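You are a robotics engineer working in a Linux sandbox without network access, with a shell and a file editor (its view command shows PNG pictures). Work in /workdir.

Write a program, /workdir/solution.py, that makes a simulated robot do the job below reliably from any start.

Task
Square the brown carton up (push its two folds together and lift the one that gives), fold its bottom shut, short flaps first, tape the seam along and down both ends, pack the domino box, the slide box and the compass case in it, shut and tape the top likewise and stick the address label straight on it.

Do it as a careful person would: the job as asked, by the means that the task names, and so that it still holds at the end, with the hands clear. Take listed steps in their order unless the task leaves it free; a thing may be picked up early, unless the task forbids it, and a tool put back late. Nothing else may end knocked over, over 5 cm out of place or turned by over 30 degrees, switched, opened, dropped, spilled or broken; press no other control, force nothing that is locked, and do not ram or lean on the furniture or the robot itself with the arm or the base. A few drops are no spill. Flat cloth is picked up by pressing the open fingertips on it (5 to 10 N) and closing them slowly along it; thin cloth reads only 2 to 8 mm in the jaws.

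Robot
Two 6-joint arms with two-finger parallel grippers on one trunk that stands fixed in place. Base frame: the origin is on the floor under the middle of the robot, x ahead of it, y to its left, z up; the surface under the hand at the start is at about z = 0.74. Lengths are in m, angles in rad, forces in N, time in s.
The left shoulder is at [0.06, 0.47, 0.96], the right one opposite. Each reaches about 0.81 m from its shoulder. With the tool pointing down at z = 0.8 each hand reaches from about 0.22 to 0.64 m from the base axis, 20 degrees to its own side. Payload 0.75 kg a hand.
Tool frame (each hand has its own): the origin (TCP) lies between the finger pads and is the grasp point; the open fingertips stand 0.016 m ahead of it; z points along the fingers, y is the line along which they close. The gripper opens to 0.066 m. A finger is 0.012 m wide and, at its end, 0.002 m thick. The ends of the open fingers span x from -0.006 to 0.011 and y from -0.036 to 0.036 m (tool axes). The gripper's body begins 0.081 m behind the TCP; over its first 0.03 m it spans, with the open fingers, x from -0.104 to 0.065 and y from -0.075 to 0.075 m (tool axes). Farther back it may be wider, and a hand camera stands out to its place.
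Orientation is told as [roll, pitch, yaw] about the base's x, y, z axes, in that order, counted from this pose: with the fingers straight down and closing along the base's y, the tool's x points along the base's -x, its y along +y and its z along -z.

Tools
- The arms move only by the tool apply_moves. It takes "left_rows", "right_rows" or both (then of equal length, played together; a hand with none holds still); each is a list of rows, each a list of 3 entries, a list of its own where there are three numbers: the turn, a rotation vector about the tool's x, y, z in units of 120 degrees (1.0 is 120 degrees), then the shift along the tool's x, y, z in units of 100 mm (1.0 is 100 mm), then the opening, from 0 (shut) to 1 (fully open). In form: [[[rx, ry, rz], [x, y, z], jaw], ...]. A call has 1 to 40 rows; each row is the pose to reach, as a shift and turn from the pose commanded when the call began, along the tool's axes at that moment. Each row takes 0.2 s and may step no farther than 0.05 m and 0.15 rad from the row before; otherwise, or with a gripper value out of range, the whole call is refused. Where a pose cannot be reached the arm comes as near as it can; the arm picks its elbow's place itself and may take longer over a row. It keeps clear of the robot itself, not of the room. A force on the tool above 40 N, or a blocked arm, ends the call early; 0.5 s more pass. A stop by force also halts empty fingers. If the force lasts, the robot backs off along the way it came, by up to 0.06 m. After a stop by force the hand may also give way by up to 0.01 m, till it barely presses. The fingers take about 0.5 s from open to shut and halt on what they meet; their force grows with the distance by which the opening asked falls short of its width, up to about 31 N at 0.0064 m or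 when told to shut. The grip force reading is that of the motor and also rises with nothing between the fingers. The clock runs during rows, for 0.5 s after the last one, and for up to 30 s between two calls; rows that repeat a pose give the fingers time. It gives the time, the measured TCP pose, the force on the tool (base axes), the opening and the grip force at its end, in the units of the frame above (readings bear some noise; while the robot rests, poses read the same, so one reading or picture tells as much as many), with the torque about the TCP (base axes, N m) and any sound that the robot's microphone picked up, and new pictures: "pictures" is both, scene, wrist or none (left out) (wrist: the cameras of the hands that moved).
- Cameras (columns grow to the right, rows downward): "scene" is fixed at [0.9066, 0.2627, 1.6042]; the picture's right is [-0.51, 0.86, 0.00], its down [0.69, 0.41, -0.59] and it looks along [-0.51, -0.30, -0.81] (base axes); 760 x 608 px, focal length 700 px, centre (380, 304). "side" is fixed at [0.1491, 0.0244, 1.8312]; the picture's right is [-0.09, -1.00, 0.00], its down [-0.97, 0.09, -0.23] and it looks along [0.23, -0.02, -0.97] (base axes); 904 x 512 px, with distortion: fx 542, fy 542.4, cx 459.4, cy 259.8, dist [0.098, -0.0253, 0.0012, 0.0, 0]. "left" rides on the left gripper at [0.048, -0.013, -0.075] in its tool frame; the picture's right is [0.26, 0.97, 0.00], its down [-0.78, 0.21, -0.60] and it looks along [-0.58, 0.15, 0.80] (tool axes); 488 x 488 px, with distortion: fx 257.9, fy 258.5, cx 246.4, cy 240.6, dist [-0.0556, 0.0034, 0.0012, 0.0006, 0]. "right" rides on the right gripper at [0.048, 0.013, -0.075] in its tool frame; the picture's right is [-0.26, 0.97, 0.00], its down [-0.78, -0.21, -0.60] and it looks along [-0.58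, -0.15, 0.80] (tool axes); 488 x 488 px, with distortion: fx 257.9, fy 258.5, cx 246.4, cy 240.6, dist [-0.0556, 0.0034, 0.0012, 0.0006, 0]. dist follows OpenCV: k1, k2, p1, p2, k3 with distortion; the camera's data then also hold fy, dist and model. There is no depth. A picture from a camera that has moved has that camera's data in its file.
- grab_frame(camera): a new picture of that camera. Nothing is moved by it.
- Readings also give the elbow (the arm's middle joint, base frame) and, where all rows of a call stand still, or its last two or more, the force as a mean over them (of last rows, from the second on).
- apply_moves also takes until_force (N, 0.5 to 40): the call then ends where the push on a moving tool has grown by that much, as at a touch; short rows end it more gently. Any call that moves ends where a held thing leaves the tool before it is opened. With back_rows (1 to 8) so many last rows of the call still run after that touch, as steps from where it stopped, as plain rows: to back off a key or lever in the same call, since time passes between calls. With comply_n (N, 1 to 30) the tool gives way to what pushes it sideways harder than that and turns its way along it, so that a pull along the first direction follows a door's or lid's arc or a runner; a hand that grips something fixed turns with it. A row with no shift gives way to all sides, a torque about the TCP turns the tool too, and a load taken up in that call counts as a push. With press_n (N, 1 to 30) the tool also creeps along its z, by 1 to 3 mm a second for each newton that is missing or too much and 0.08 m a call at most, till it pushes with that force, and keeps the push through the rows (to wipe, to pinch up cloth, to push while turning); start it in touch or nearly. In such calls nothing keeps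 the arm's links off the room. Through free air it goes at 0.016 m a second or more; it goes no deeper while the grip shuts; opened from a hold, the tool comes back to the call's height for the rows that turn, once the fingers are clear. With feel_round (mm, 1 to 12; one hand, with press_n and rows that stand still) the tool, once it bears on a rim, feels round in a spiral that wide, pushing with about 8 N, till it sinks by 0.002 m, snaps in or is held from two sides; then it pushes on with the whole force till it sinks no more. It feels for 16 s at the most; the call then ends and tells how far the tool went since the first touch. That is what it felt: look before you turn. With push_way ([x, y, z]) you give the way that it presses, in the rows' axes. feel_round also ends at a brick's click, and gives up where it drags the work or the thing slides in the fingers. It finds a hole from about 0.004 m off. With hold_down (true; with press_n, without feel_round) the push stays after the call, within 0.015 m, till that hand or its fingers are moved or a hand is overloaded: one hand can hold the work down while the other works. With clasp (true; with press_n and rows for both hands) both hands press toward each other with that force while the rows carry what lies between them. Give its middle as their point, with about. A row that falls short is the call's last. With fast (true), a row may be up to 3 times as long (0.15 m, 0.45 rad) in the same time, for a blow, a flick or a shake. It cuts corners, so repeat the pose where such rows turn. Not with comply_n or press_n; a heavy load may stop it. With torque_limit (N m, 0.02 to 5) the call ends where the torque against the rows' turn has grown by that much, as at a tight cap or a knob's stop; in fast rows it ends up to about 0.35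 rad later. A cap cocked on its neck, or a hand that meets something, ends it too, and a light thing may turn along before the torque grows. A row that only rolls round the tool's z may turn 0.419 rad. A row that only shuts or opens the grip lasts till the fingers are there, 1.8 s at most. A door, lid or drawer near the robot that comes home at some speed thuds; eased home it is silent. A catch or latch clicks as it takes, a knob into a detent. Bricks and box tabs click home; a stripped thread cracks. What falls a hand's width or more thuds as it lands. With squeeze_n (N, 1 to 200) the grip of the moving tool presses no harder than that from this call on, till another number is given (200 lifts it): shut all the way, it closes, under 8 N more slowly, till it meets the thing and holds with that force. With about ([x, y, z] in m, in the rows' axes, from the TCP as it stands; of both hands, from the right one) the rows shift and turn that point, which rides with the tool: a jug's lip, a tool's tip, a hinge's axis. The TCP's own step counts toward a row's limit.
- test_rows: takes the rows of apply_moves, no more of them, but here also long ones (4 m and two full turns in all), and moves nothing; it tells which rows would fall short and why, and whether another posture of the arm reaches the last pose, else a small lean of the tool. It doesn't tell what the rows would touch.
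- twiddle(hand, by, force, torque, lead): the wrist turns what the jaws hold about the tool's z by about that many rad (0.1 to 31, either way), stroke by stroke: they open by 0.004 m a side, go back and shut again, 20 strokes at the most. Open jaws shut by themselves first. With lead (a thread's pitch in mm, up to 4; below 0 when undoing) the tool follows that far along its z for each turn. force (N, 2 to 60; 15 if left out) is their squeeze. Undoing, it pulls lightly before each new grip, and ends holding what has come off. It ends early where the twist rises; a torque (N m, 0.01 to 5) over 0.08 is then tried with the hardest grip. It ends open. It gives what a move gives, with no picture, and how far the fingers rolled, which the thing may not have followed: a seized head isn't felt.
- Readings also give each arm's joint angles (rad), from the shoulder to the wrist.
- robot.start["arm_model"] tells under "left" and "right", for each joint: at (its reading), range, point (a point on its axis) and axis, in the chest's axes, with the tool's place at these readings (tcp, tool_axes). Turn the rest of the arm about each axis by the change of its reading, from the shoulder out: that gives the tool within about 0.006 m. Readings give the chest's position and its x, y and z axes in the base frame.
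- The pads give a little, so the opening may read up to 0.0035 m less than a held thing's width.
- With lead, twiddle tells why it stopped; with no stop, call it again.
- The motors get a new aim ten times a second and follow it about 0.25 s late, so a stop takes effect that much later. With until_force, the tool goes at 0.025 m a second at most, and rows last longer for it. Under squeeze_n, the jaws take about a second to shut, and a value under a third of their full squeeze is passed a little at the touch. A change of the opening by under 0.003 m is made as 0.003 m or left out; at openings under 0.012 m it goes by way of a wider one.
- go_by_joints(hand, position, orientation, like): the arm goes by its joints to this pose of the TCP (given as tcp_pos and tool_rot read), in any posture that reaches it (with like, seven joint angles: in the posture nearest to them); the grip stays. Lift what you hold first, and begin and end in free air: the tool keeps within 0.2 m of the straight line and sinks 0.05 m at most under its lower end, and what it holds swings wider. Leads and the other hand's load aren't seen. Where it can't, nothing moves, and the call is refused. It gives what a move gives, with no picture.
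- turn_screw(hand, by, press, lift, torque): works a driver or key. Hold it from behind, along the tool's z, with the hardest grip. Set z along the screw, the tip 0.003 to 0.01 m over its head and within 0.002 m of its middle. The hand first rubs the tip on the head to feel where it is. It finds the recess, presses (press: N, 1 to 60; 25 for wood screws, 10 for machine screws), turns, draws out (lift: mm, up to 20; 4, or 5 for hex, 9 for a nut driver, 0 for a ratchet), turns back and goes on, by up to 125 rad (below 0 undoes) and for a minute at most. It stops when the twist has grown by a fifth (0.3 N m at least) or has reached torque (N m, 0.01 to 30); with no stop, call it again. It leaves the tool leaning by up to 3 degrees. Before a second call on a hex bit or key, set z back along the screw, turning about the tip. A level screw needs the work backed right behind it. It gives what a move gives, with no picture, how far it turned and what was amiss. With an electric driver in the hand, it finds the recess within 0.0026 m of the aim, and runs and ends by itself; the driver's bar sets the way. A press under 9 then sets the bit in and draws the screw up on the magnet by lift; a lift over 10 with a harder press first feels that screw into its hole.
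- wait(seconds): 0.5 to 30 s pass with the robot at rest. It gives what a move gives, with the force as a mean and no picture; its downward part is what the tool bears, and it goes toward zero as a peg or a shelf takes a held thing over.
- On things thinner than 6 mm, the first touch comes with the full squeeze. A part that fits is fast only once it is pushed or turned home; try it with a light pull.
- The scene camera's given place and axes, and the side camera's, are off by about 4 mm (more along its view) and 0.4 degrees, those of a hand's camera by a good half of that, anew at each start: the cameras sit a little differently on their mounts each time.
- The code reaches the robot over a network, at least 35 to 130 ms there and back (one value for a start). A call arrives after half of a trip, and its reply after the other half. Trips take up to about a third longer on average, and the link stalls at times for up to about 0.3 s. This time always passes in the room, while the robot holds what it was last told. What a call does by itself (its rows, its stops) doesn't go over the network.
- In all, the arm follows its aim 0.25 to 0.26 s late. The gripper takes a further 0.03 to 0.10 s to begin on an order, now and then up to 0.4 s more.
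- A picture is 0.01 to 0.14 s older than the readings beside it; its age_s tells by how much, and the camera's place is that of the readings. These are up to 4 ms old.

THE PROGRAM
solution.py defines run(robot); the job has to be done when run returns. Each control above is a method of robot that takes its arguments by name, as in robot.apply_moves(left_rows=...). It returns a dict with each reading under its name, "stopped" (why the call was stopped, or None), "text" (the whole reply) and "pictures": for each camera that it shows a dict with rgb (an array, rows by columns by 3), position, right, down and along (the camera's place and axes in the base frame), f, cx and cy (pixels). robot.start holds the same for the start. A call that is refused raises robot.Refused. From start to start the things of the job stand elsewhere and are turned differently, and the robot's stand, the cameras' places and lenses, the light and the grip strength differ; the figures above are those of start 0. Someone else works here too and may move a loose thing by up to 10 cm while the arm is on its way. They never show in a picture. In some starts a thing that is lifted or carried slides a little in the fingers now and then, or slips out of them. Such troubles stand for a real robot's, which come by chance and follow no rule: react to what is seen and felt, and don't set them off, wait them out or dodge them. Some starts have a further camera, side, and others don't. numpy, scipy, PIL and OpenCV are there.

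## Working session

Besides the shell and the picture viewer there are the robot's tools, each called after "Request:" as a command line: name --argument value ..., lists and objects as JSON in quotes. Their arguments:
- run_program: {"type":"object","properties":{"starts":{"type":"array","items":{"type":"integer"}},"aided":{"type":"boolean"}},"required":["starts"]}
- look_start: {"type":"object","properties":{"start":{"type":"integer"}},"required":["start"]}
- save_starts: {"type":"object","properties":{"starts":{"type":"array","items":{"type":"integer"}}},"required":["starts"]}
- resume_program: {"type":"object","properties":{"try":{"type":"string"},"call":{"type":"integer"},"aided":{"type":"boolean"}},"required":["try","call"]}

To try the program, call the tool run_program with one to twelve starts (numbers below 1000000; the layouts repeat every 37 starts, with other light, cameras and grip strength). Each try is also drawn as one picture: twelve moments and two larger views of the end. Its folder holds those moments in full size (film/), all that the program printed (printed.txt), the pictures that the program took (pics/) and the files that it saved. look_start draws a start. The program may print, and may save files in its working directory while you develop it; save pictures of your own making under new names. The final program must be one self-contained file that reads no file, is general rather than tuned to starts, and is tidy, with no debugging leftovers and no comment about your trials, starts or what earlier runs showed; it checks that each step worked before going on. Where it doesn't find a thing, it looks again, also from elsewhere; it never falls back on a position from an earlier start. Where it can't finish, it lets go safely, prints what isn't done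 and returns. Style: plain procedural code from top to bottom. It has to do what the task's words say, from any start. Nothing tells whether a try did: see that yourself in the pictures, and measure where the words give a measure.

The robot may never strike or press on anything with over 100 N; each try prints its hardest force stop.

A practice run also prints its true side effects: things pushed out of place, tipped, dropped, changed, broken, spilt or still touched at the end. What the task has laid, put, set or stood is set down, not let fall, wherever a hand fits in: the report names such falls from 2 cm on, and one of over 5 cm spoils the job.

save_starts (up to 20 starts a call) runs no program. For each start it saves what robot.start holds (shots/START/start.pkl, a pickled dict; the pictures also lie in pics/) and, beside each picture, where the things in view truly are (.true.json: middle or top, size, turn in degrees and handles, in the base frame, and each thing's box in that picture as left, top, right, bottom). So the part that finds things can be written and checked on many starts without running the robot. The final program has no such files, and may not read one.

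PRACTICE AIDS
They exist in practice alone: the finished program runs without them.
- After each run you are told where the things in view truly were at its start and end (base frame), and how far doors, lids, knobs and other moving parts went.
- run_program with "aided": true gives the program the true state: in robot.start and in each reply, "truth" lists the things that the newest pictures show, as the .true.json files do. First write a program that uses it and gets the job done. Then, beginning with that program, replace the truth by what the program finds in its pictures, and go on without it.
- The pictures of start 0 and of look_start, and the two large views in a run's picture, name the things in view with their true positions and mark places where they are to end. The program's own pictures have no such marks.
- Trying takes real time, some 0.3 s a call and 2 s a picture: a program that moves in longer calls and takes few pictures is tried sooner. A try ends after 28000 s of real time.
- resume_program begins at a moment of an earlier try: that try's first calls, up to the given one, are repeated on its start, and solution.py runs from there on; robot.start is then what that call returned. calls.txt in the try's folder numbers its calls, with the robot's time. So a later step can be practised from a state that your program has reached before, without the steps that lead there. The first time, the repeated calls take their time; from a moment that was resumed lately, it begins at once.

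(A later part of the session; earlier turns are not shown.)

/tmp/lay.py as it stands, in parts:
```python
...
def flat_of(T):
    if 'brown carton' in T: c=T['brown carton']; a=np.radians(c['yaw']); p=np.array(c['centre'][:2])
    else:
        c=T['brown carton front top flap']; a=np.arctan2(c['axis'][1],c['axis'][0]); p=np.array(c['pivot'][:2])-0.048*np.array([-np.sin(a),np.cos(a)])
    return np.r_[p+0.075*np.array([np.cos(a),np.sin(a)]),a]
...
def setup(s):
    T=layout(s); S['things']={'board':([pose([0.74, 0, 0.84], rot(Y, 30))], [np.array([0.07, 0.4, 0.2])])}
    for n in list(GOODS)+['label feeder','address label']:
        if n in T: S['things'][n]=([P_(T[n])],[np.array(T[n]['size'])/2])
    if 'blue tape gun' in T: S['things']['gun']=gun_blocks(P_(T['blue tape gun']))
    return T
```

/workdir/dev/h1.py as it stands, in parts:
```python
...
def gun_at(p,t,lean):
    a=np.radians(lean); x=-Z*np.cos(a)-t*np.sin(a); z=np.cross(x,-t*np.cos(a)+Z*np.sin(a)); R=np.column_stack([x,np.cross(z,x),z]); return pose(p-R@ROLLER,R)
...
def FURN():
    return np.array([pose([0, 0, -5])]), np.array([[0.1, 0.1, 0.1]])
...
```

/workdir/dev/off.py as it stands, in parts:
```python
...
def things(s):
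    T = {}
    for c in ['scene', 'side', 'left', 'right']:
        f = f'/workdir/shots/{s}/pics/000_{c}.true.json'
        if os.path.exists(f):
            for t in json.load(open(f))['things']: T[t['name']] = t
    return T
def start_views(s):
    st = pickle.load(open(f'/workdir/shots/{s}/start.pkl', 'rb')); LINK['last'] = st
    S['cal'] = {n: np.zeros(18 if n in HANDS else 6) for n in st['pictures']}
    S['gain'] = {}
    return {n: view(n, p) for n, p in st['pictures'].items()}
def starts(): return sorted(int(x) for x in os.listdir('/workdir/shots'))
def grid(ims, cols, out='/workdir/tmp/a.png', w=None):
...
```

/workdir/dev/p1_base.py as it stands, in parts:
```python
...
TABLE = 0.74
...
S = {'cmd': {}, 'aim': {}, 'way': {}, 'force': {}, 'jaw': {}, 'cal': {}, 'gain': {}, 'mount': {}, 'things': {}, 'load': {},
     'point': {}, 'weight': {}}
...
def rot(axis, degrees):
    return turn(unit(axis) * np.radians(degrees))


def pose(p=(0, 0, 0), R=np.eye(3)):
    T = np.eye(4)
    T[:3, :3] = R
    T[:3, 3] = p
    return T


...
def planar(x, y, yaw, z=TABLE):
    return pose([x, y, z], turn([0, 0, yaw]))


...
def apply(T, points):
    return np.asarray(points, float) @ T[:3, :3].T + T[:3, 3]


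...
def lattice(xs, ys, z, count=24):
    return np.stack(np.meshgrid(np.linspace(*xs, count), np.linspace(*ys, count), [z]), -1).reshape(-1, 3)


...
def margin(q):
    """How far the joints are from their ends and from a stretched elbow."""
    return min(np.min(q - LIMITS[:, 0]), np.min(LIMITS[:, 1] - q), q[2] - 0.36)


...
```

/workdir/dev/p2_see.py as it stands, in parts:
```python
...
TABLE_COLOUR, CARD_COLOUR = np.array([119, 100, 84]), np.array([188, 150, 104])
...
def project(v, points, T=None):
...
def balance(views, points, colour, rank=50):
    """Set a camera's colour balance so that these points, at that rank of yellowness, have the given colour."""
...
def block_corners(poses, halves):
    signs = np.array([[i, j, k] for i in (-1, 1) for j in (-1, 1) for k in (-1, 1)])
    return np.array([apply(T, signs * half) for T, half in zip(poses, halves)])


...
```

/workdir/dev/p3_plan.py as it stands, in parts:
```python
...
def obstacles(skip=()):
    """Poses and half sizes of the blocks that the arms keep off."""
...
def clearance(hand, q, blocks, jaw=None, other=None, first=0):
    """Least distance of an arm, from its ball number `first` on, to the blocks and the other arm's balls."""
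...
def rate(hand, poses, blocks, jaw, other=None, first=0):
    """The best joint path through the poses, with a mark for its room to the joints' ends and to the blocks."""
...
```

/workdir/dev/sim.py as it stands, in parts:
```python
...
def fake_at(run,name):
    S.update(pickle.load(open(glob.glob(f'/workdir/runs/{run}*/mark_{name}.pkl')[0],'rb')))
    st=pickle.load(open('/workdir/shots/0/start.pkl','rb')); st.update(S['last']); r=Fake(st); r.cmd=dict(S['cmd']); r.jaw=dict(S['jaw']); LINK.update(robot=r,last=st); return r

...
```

```bash
cd /workdir/dev; cat sim.py; cat > /tmp/v1.py <<'E'
exec(open('/workdir/dev/off.py').read())
ims=[]
for s in (0,12,22):
    V=start_views(s); T=things(s)
    for cam in ('side','scene'):
        v=V[cam]; balance([v], lattice((0.25, 0.65), (-0.5, 0.45), TABLE, 40), TABLE_COLOUR, 30)
        for n in ('domino box','slide box','compass case','label feeder','blue tape gun'):
            if n not in T: ims.append(np.zeros((10,10,3))); continue
            c=project(v,T[n]['centre']); r=(0.17 if 'gun' in n else 0.1)*v['f'][0]/np.linalg.norm(v['T'][:3,3]-T[n]['centre'])
            M=np.array([[100/r,0,100-c[0]*100/r],[0,100/r,100-c[1]*100/r]])
            ims.append(cv2.warpAffine(v['rgb'],M,(200,200),flags=cv2.INTER_CUBIC))
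grid(ims,5)
for n in ('domino box','slide box','compass case','label feeder','blue tape gun','address label'): print(things(0).get(n))
E
python3 /tmp/v1.py
```

```text
"""dry run: a kinematic stand-in for the robot"""
exec(open('/workdir/dev/off.py').read())
class Fake:
    def __init__(s, start):
        s.start=start; s.t=0; s.q={h:np.delete(start[h+'_joint angles'],2) for h in HANDS}; s.cmd={h:read_pose(h,start) for h in HANDS}; s.jaw={h:1 for h in HANDS}
    def reply(s):
        r={'time_s':s.t,'stopped':None,'text':'','pictures':s.start['pictures']}
        for h in HANDS:
            q=s.q[h]+sag(h,s.q[h]); T=fk(h,q,NOMINAL)
            r.update({h+'_joint angles':np.insert(q,2,0),h+'_tcp_pos':T[:3,3],h+'_tool_rot':Rotation.from_matrix(T[:3,:3]@DOWN).as_euler('xyz'),h+'_width':0.066*s.jaw[h],h+'_wrist_force':np.zeros(3),h+'_mean force':np.zeros(3),h+'_gripper_force':0,h+'_ft_torque':np.zeros(3)})
        return r
    def go_by_joints(s,hand,position,orientation,like):
        T=pose(position,Rotation.from_euler('xyz',orientation).as_matrix()@DOWN); s.cmd[hand]=T; s.q[hand]=nearest(hand,T,np.delete(like,2),NOMINAL); s.t+=0.7; return s.reply()
    def apply_moves(s,**k):
        for h in HANDS:
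            if h+'_rows' in k:
                B=P=s.cmd[h]
                for r,p,j in k[h+'_rows']:
                    T=B@pose(np.array(p)/10,turn(np.array(r)*np.radians(120))); d,a=gap(P,T); P=T
                    assert d<=0.05 and a<=0.15,(d,a)
                    q=nearest(h,T,s.q[h],NOMINAL)
                    if q is None: print('unreachable row',h)
                    else: s.q[h]=q
                    s.jaw[h]=j
                s.cmd[h]=P; n=len(k[h+'_rows'])
        s.t+=0.2*n+0.5; return s.reply()
    def wait(s,seconds): s.t+=seconds; return s.reply()
    def grab_frame(s,camera): return {'pictures':s.start['pictures']}
def fake(st): return Fake(pickle.load(open(f'/workdir/shots/{st}/start.pkl','rb')))
def fake_at(run,name):
    S.update(pickle.load(open(glob.glob(f'/workdir/runs/{run}*/mark_{name}.pkl')[0],'rb')))
    st=pickle.load(open('/workdir/shots/0/start.pkl','rb')); st.update(S['last']); r=Fake(st); r.cmd=dict(S['cmd']); r.jaw=dict(S['jaw']); LINK.update(robot=r,last=st); return r

def fit_carton(views, doubt, reach=0.12): note_carton(S['carton']); return 1
{'name': 'domino box', 'centre': [0.446, 0.289, 0.758], 'size': [0.125, 0.052, 0.036], 'yaw': -109.0, 'tilt': 0, 'foot_top_z': [0.74, 0.776]}
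{'name': 'slide box', 'centre': [0.312, 0.182, 0.758], 'size': [0.1, 0.055, 0.036], 'yaw': -107.0, 'tilt': 0, 'foot_top_z': [0.74, 0.776]}
{'name': 'compass case', 'centre': [0.447, -0.521, 0.755], 'size': [0.07, 0.056, 0.03], 'yaw': -160.0, 'tilt': 0, 'foot_top_z': [0.74, 0.77], 'box': [-17, 191, 44, 253]}
{'name': 'label feeder', 'centre': [0.588, 0.248, 0.777], 'size': [0.12, 0.118, 0.075], 'yaw': -120.0, 'tilt': 0, 'foot_top_z': [0.74, 0.815]}
{'name': 'blue tape gun', 'centre': [0.427, -0.365, 0.769], 'size': [0.307, 0.125, 0.058], 'yaw': 11.0, 'tilt': 0, 'foot_top_z': [0.74, 0.798], 'handles': [[0.339, -0.4, 0.769]], 'box': [-17, 70, 160, 245]}
{'name': 'address label', 'centre': [0.557, 0.266, 0.815], 'size': [0.062, 0.095, 0.0], 'yaw': -120.0, 'tilt': 0, 'foot_top_z': [0.814, 0.816]}
```

View /workdir/tmp/a.png

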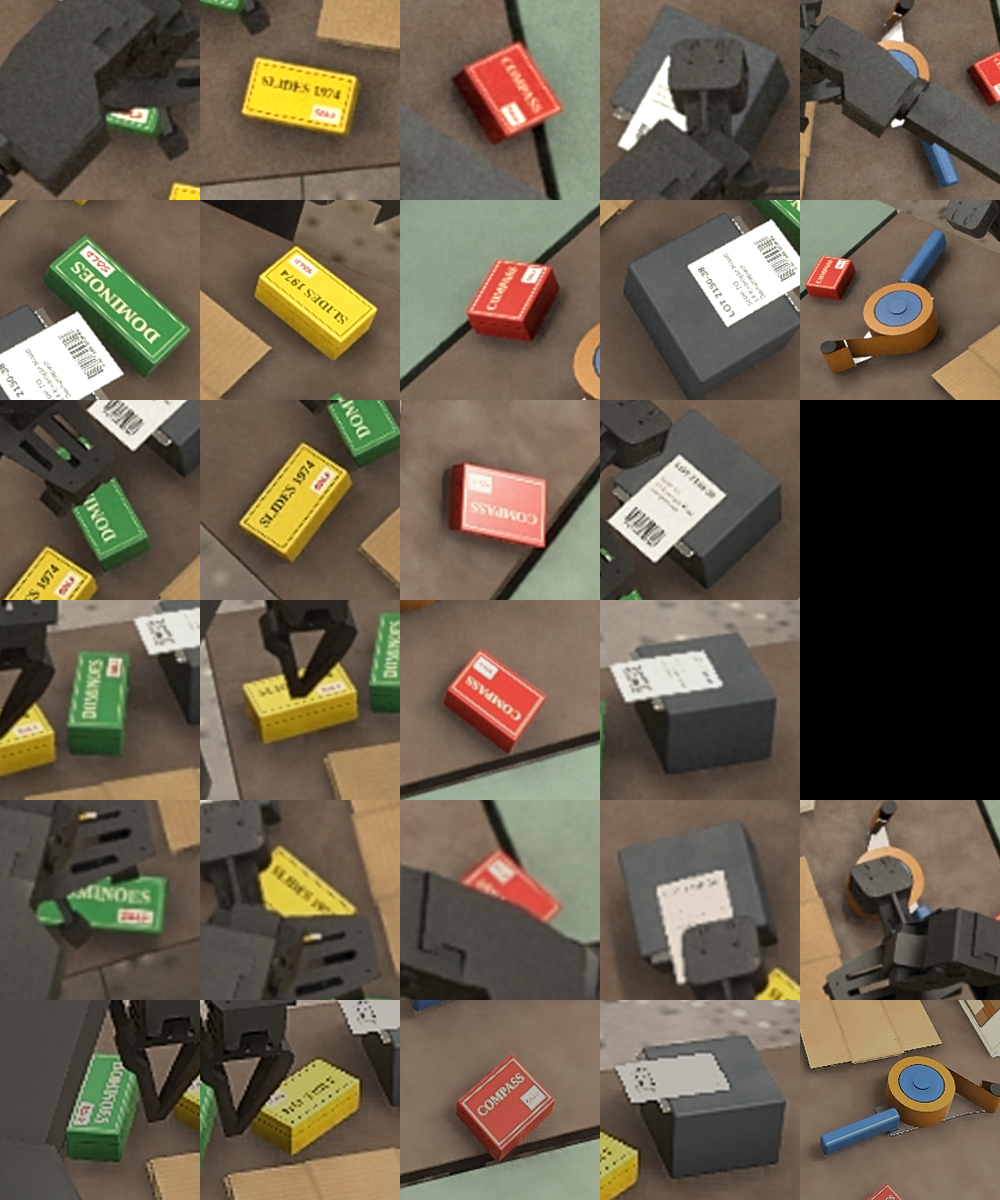

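```bash
cd /workdir/dev; cat > /tmp/v2.py <<'E'
exec(open('/workdir/dev/off.py').read())
import collections
c=collections.Counter()
for s in starts():
    for n,t in things(s).items():
        if 'brown carton' not in n: c[(n,tuple(t.get('size',())))]+=1
print(c)
E
python3 /tmp/v2.py; ls /workdir/runs/058*/pics | head -40 | tr '\n' ' '; cat pm.sh mont.py
```

```text
Counter({('domino box', (0.125, 0.052, 0.036)): 57, ('slide box', (0.1, 0.055, 0.036)): 57, ('compass case', (0.07, 0.056, 0.03)): 57, ('address label', (0.062, 0.095, 0.0)): 57, ('label feeder', (0.12, 0.118, 0.075)): 53, ('blue tape gun', (0.307, 0.125, 0.058)): 45, ('yellow t-shirt', ()): 1, ('leaflet', (0.42, 0.193, 0.265)): 1})
610_side.json 610_side.png 611_scene.json 611_scene.png 612_left.json 612_left.png 613_right.json 613_right.png 622_scene.json 622_scene.png 623_side.json 623_side.png 624_right.json 624_right.png 629_side.json 629_side.png 632_scene.json 632_scene.png 635_scene.json 635_scene.png 637_scene.json 637_scene.png 639_scene.json 639_scene.png 641_scene.json 641_scene.png 643_scene.json 643_scene.png 647_scene.json 647_scene.png 648_left.json 648_left.png 653_scene.json 653_scene.png 654_left.json 654_left.png 657_scene.json 657_scene.png 659_scene.json 659_scene.png #!/bin/bash
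# pm.sh COLS WIDTH SED-RANGE [crop] [pattern]: montage of the newest run's pictures
d=$(ls -d /workdir/runs/* | tail -1); rm -f /workdir/tmp/v.jpg
python3 /workdir/dev/mont.py $1 $2 $4 $(ls $d/pics/*$5*.png | sed -n "$3")
import sys, cv2, numpy as np, os
def mont(files, out, cols=3, w=620, crop=None):
    ims=[]
    for f in files:
        im=cv2.imread(f)
        if crop: im=im[crop[1]:crop[3],crop[0]:crop[2]]
        s=w/im.shape[1]
        im=cv2.resize(im,None,fx=s,fy=s,interpolation=cv2.INTER_CUBIC if s>1 else cv2.INTER_AREA)[:, :w]
        if im.shape[1]<w: im=cv2.copyMakeBorder(im,0,0,0,w-im.shape[1],0)
        cv2.putText(im,os.path.basename(f)[:-4],(5,18),0,0.6,(0,255,0),2); ims.append(im)
    rows=[]
    for i in range(0,len(ims),cols):
        r=ims[i:i+cols]; H=max(x.shape[0] for x in r)
        r=[cv2.copyMakeBorder(x,0,H-x.shape[0],0,0,0) for x in r]+[np.zeros((H,w,3),np.uint8)]*(cols-len(r))
        rows.append(np.hstack(r))
    cv2.imwrite(out,np.vstack(rows),[cv2.IMWRITE_JPEG_QUALITY,90])
if __name__=='__main__':
    a=sys.argv[1:]; crop=None
    if a[2].startswith('c='): crop=list(map(int,a.pop(2)[2:].split(',')))
    mont(a[2:],'/workdir/tmp/v.jpg',int(a[0]),int(a[1]),crop)
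```

```bash
cd /workdir/dev; d=$(ls -d ../runs/058*)/pics; python3 mont.py 3 480 $d/624_right.png $d/623_side.png $d/622_scene.png $d/648_left.png $d/654_left.png $d/653_scene.png
```

```text
(no output)
```

View /workdir/tmp/v.jpg

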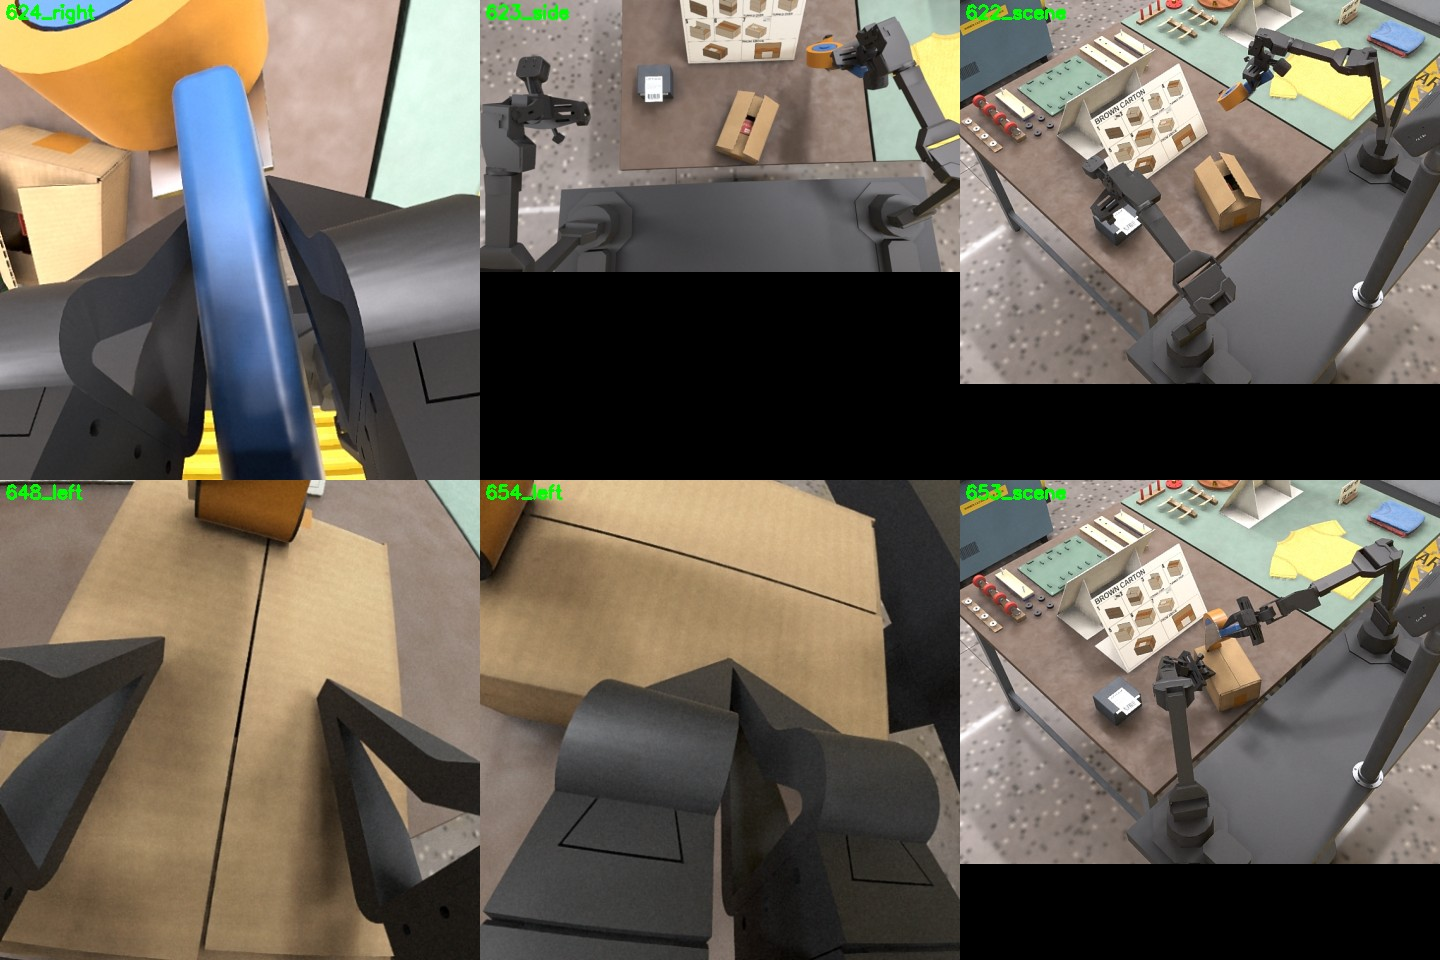

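```bash
cd /workdir/dev; cat > /tmp/v3.py <<'E'
exec(open('/tmp/lay.py').read())
ims=[]; c=0.004
def px(p): return np.round(np.c_[(0.62-p[:,1])/c,(0.72-p[:,0])/c]).astype(np.int32)
for s in range(37):
    V=start_views(s); T=setup(s); v=V['side']
    xs=0.72-np.arange(140)*c; ys=0.62-np.arange(340)*c
    P=np.stack(np.broadcast_arrays(xs[:,None],ys[None],TABLE),-1); uv=project(v,P).astype(np.float32)
    im=cv2.remap(v['rgb'],uv[...,0],uv[...,1],cv2.INTER_LINEAR).astype(np.uint8)
    col={'domino box':(0,255,0),'slide box':(255,255,0),'compass case':(255,0,0),'label feeder':(255,255,255),'gun':(0,160,255)}
    for n,cl in col.items():
        if n in S['things']:
            for B in block_corners(*S['things'][n]): cv2.polylines(im,[cv2.convexHull(px(B))],True,cl,1)
    F=flat_of(T); cv2.polylines(im,[px(apply(planar(*F),[[-.185,-.124,0],[.185,-.124,0],[.185,.124,0],[-.185,.124,0]]))],True,(255,160,60),1)
    for p in ((0.37,-0.03),): cv2.circle(im,tuple(px(np.array([p]))[0].tolist()),int(0.137/c),(255,0,255),1)
    cv2.putText(im,str(s),(3,14),0,0.5,(255,255,255),1); ims.append(im)
grid(ims,5)
E
python3 /tmp/v3.py
```

```text
(no output)
```

View /workdir/tmp/a.png

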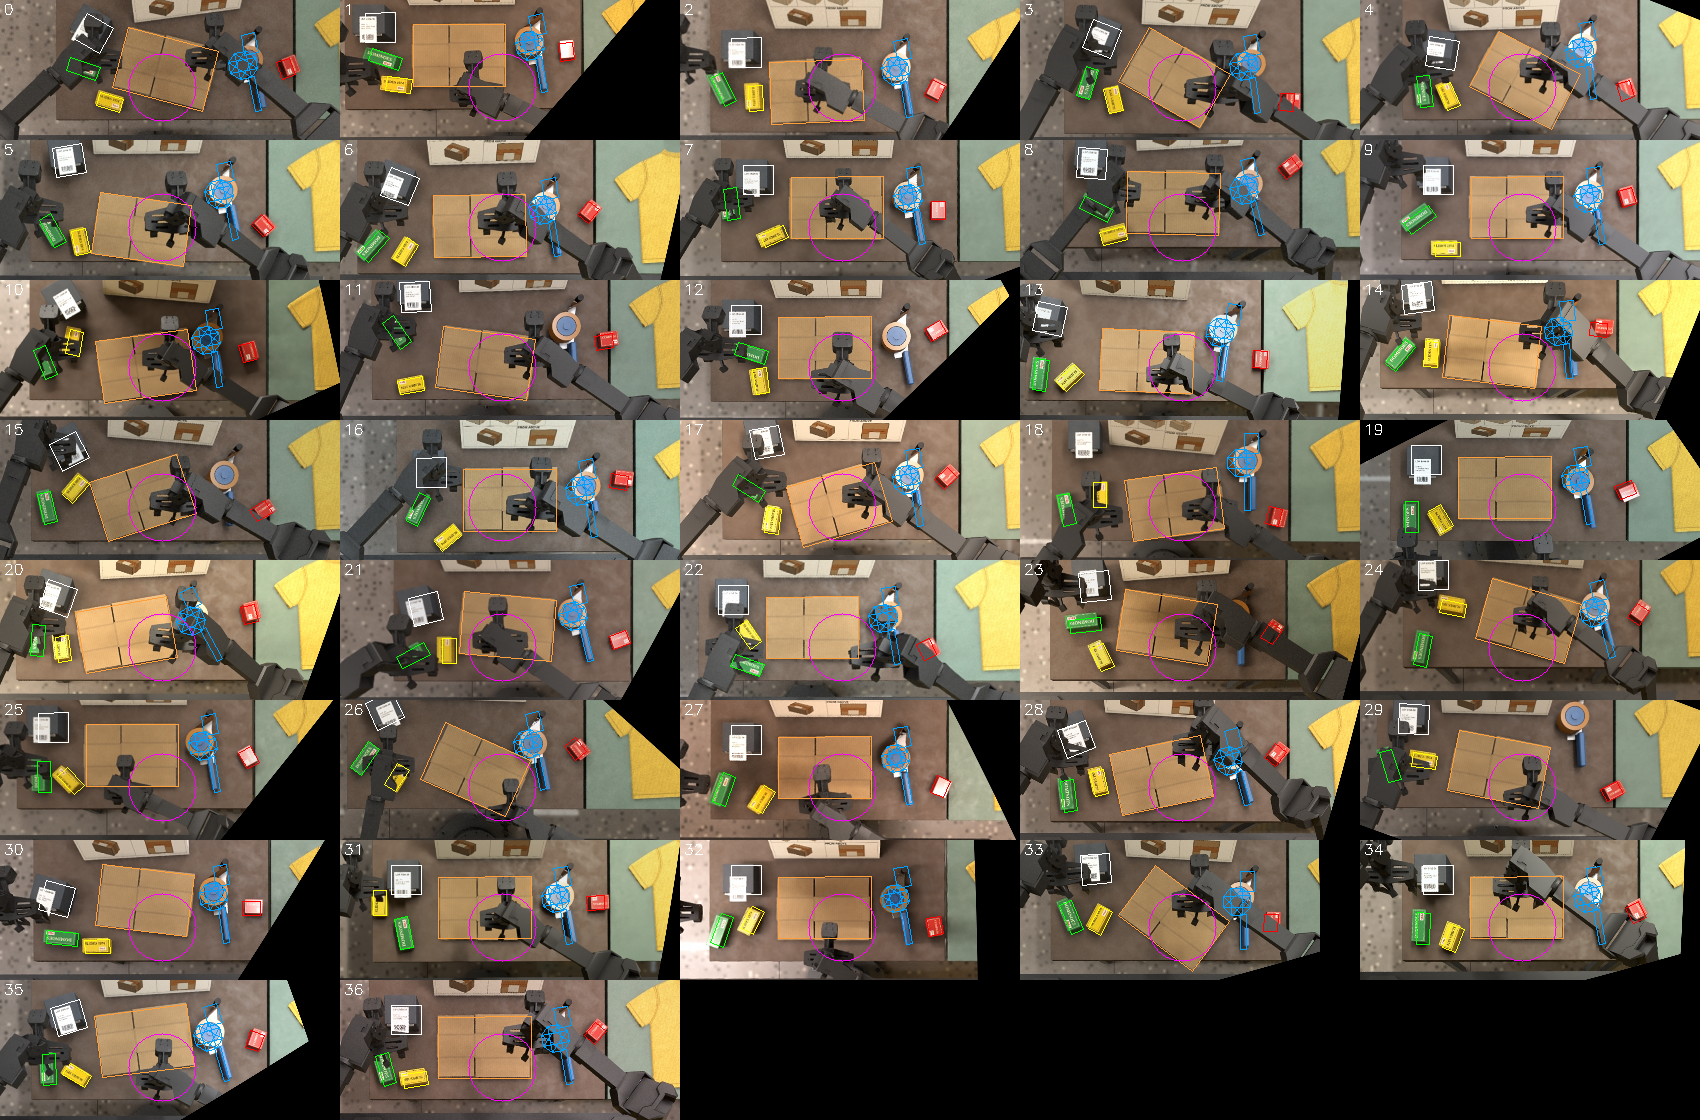

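```bash
cd /workdir/dev; cat > /tmp/k1.py <<'E'
exec(open('/tmp/lay.py').read())
r=fake_at('058','gun'); VERBOSE=False
G=S['G']; print(np.round(G,3))
S['things']={'board':S['things']['board']}
for z,name in ((0.913,'bottom'),(0.841,'top')):
  print(name)
  for x in (0.35,0.38,0.41):
    for y in (-0.03,0.0,0.03,0.06,0.09):
      out=[]
      for psi in (140,150,157,165,172,180):
        D=planar(x,y,np.radians(psi-90),z); t=D[:3,1]
        def at(s, z, L, tw=6, x=0): return gun_at(apply(D, [x, s, z]), t, L) @ pose(G[:3, 3], rot(Z, -tw) @ G[:3, :3])
        P=[at(-0.15, 0.03, 12), at(-0.15, -0.05, 0), at(-0.125, 0, 4), at(-0.12, 0, 37), at(0, 0, 45), at(0.12, 0.01, 52), at(0.135, -0.012, 63,0), at(0.125, -0.05, 60,-5.5),at(0.15,-0.05,36,-5.5)]
        m,q=rate('right',P,FURN(),0.3)
        if q is None: out.append('   -    '); continue
        jr=min(min(margin(p),abs(p[4])-0.1) for p in q); cl=min(clearance('right',p,obstacles(),0.3) for p in q)
        out.append('%5.2f/%3d'%(jr,cl*1000))
      print(x,'%5.2f'%y,*out)
E
python3 /tmp/k1.py
```

```text
[[ 0.692  0.     0.722 -0.061]
 [ 0.    -1.     0.    -0.017]
 [ 0.722  0.    -0.692 -0.013]
 [ 0.     0.     0.     1.   ]]
bottom
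0.35 -0.03    -      0.38/ 54  0.55/ 50  0.41/ 47    -        -    
0.35  0.00    -        -      0.46/ 50  0.20/ 47    -        -    
0.35  0.03    -        -      0.25/ 50    -        -        -    
0.35  0.06    -        -        -        -        -        -    
0.35  0.09    -        -        -        -        -        -    
0.38 -0.03    -      0.42/ 79  0.42/ 74    -        -        -    
0.38  0.00    -      0.10/ 79  0.21/ 74    -        -        -    
0.38  0.03    -        -        -        -        -        -    
0.38  0.06    -        -        -        -        -        -    
0.38  0.09    -        -        -        -        -        -    
0.41 -0.03    -      0.38/ 75  0.09/ 65    -        -        -    
0.41  0.00    -      0.16/ 75    -        -        -        -    
0.41  0.03    -        -        -        -        -        -    
0.41  0.06    -        -        -        -        -        -    
0.41  0.09    -        -        -        -        -        -    
top
0.35 -0.03    -      0.30/ 20  0.36/ 20  0.26/ 17  0.22/ 15    -    
0.35  0.00    -      0.13/ 20  0.38/ 20  0.31/ 17  0.20/ 15    -    
0.35  0.03    -        -      0.26/ 20  0.36/ 17    -        -    
0.35  0.06    -        -        -      0.04/ 17    -        -    
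0.35  0.09    -        -        -        -        -        -    
0.38 -0.03    -      0.33/ 29  0.34/ 24  0.27/ 21    -        -    
0.38  0.00    -      0.18/ 29  0.40/ 24  0.25/ 21    -        -    
0.38  0.03    -        -      0.29/ 24    -        -        -    
0.38  0.06    -        -      0.12/ 24    -        -        -    
0.38  0.09    -        -        -        -        -        -    
0.41 -0.03    -      0.35/ 37  0.34/ 29    -        -        -    
0.41  0.00    -      0.22/ 37  0.34/ 29    -        -        -    
0.41  0.03    -        -      0.07/ 29    -        -        -    
0.41  0.06    -        -        -        -        -        -    
0.41  0.09    -        -        -        -        -        -    
```

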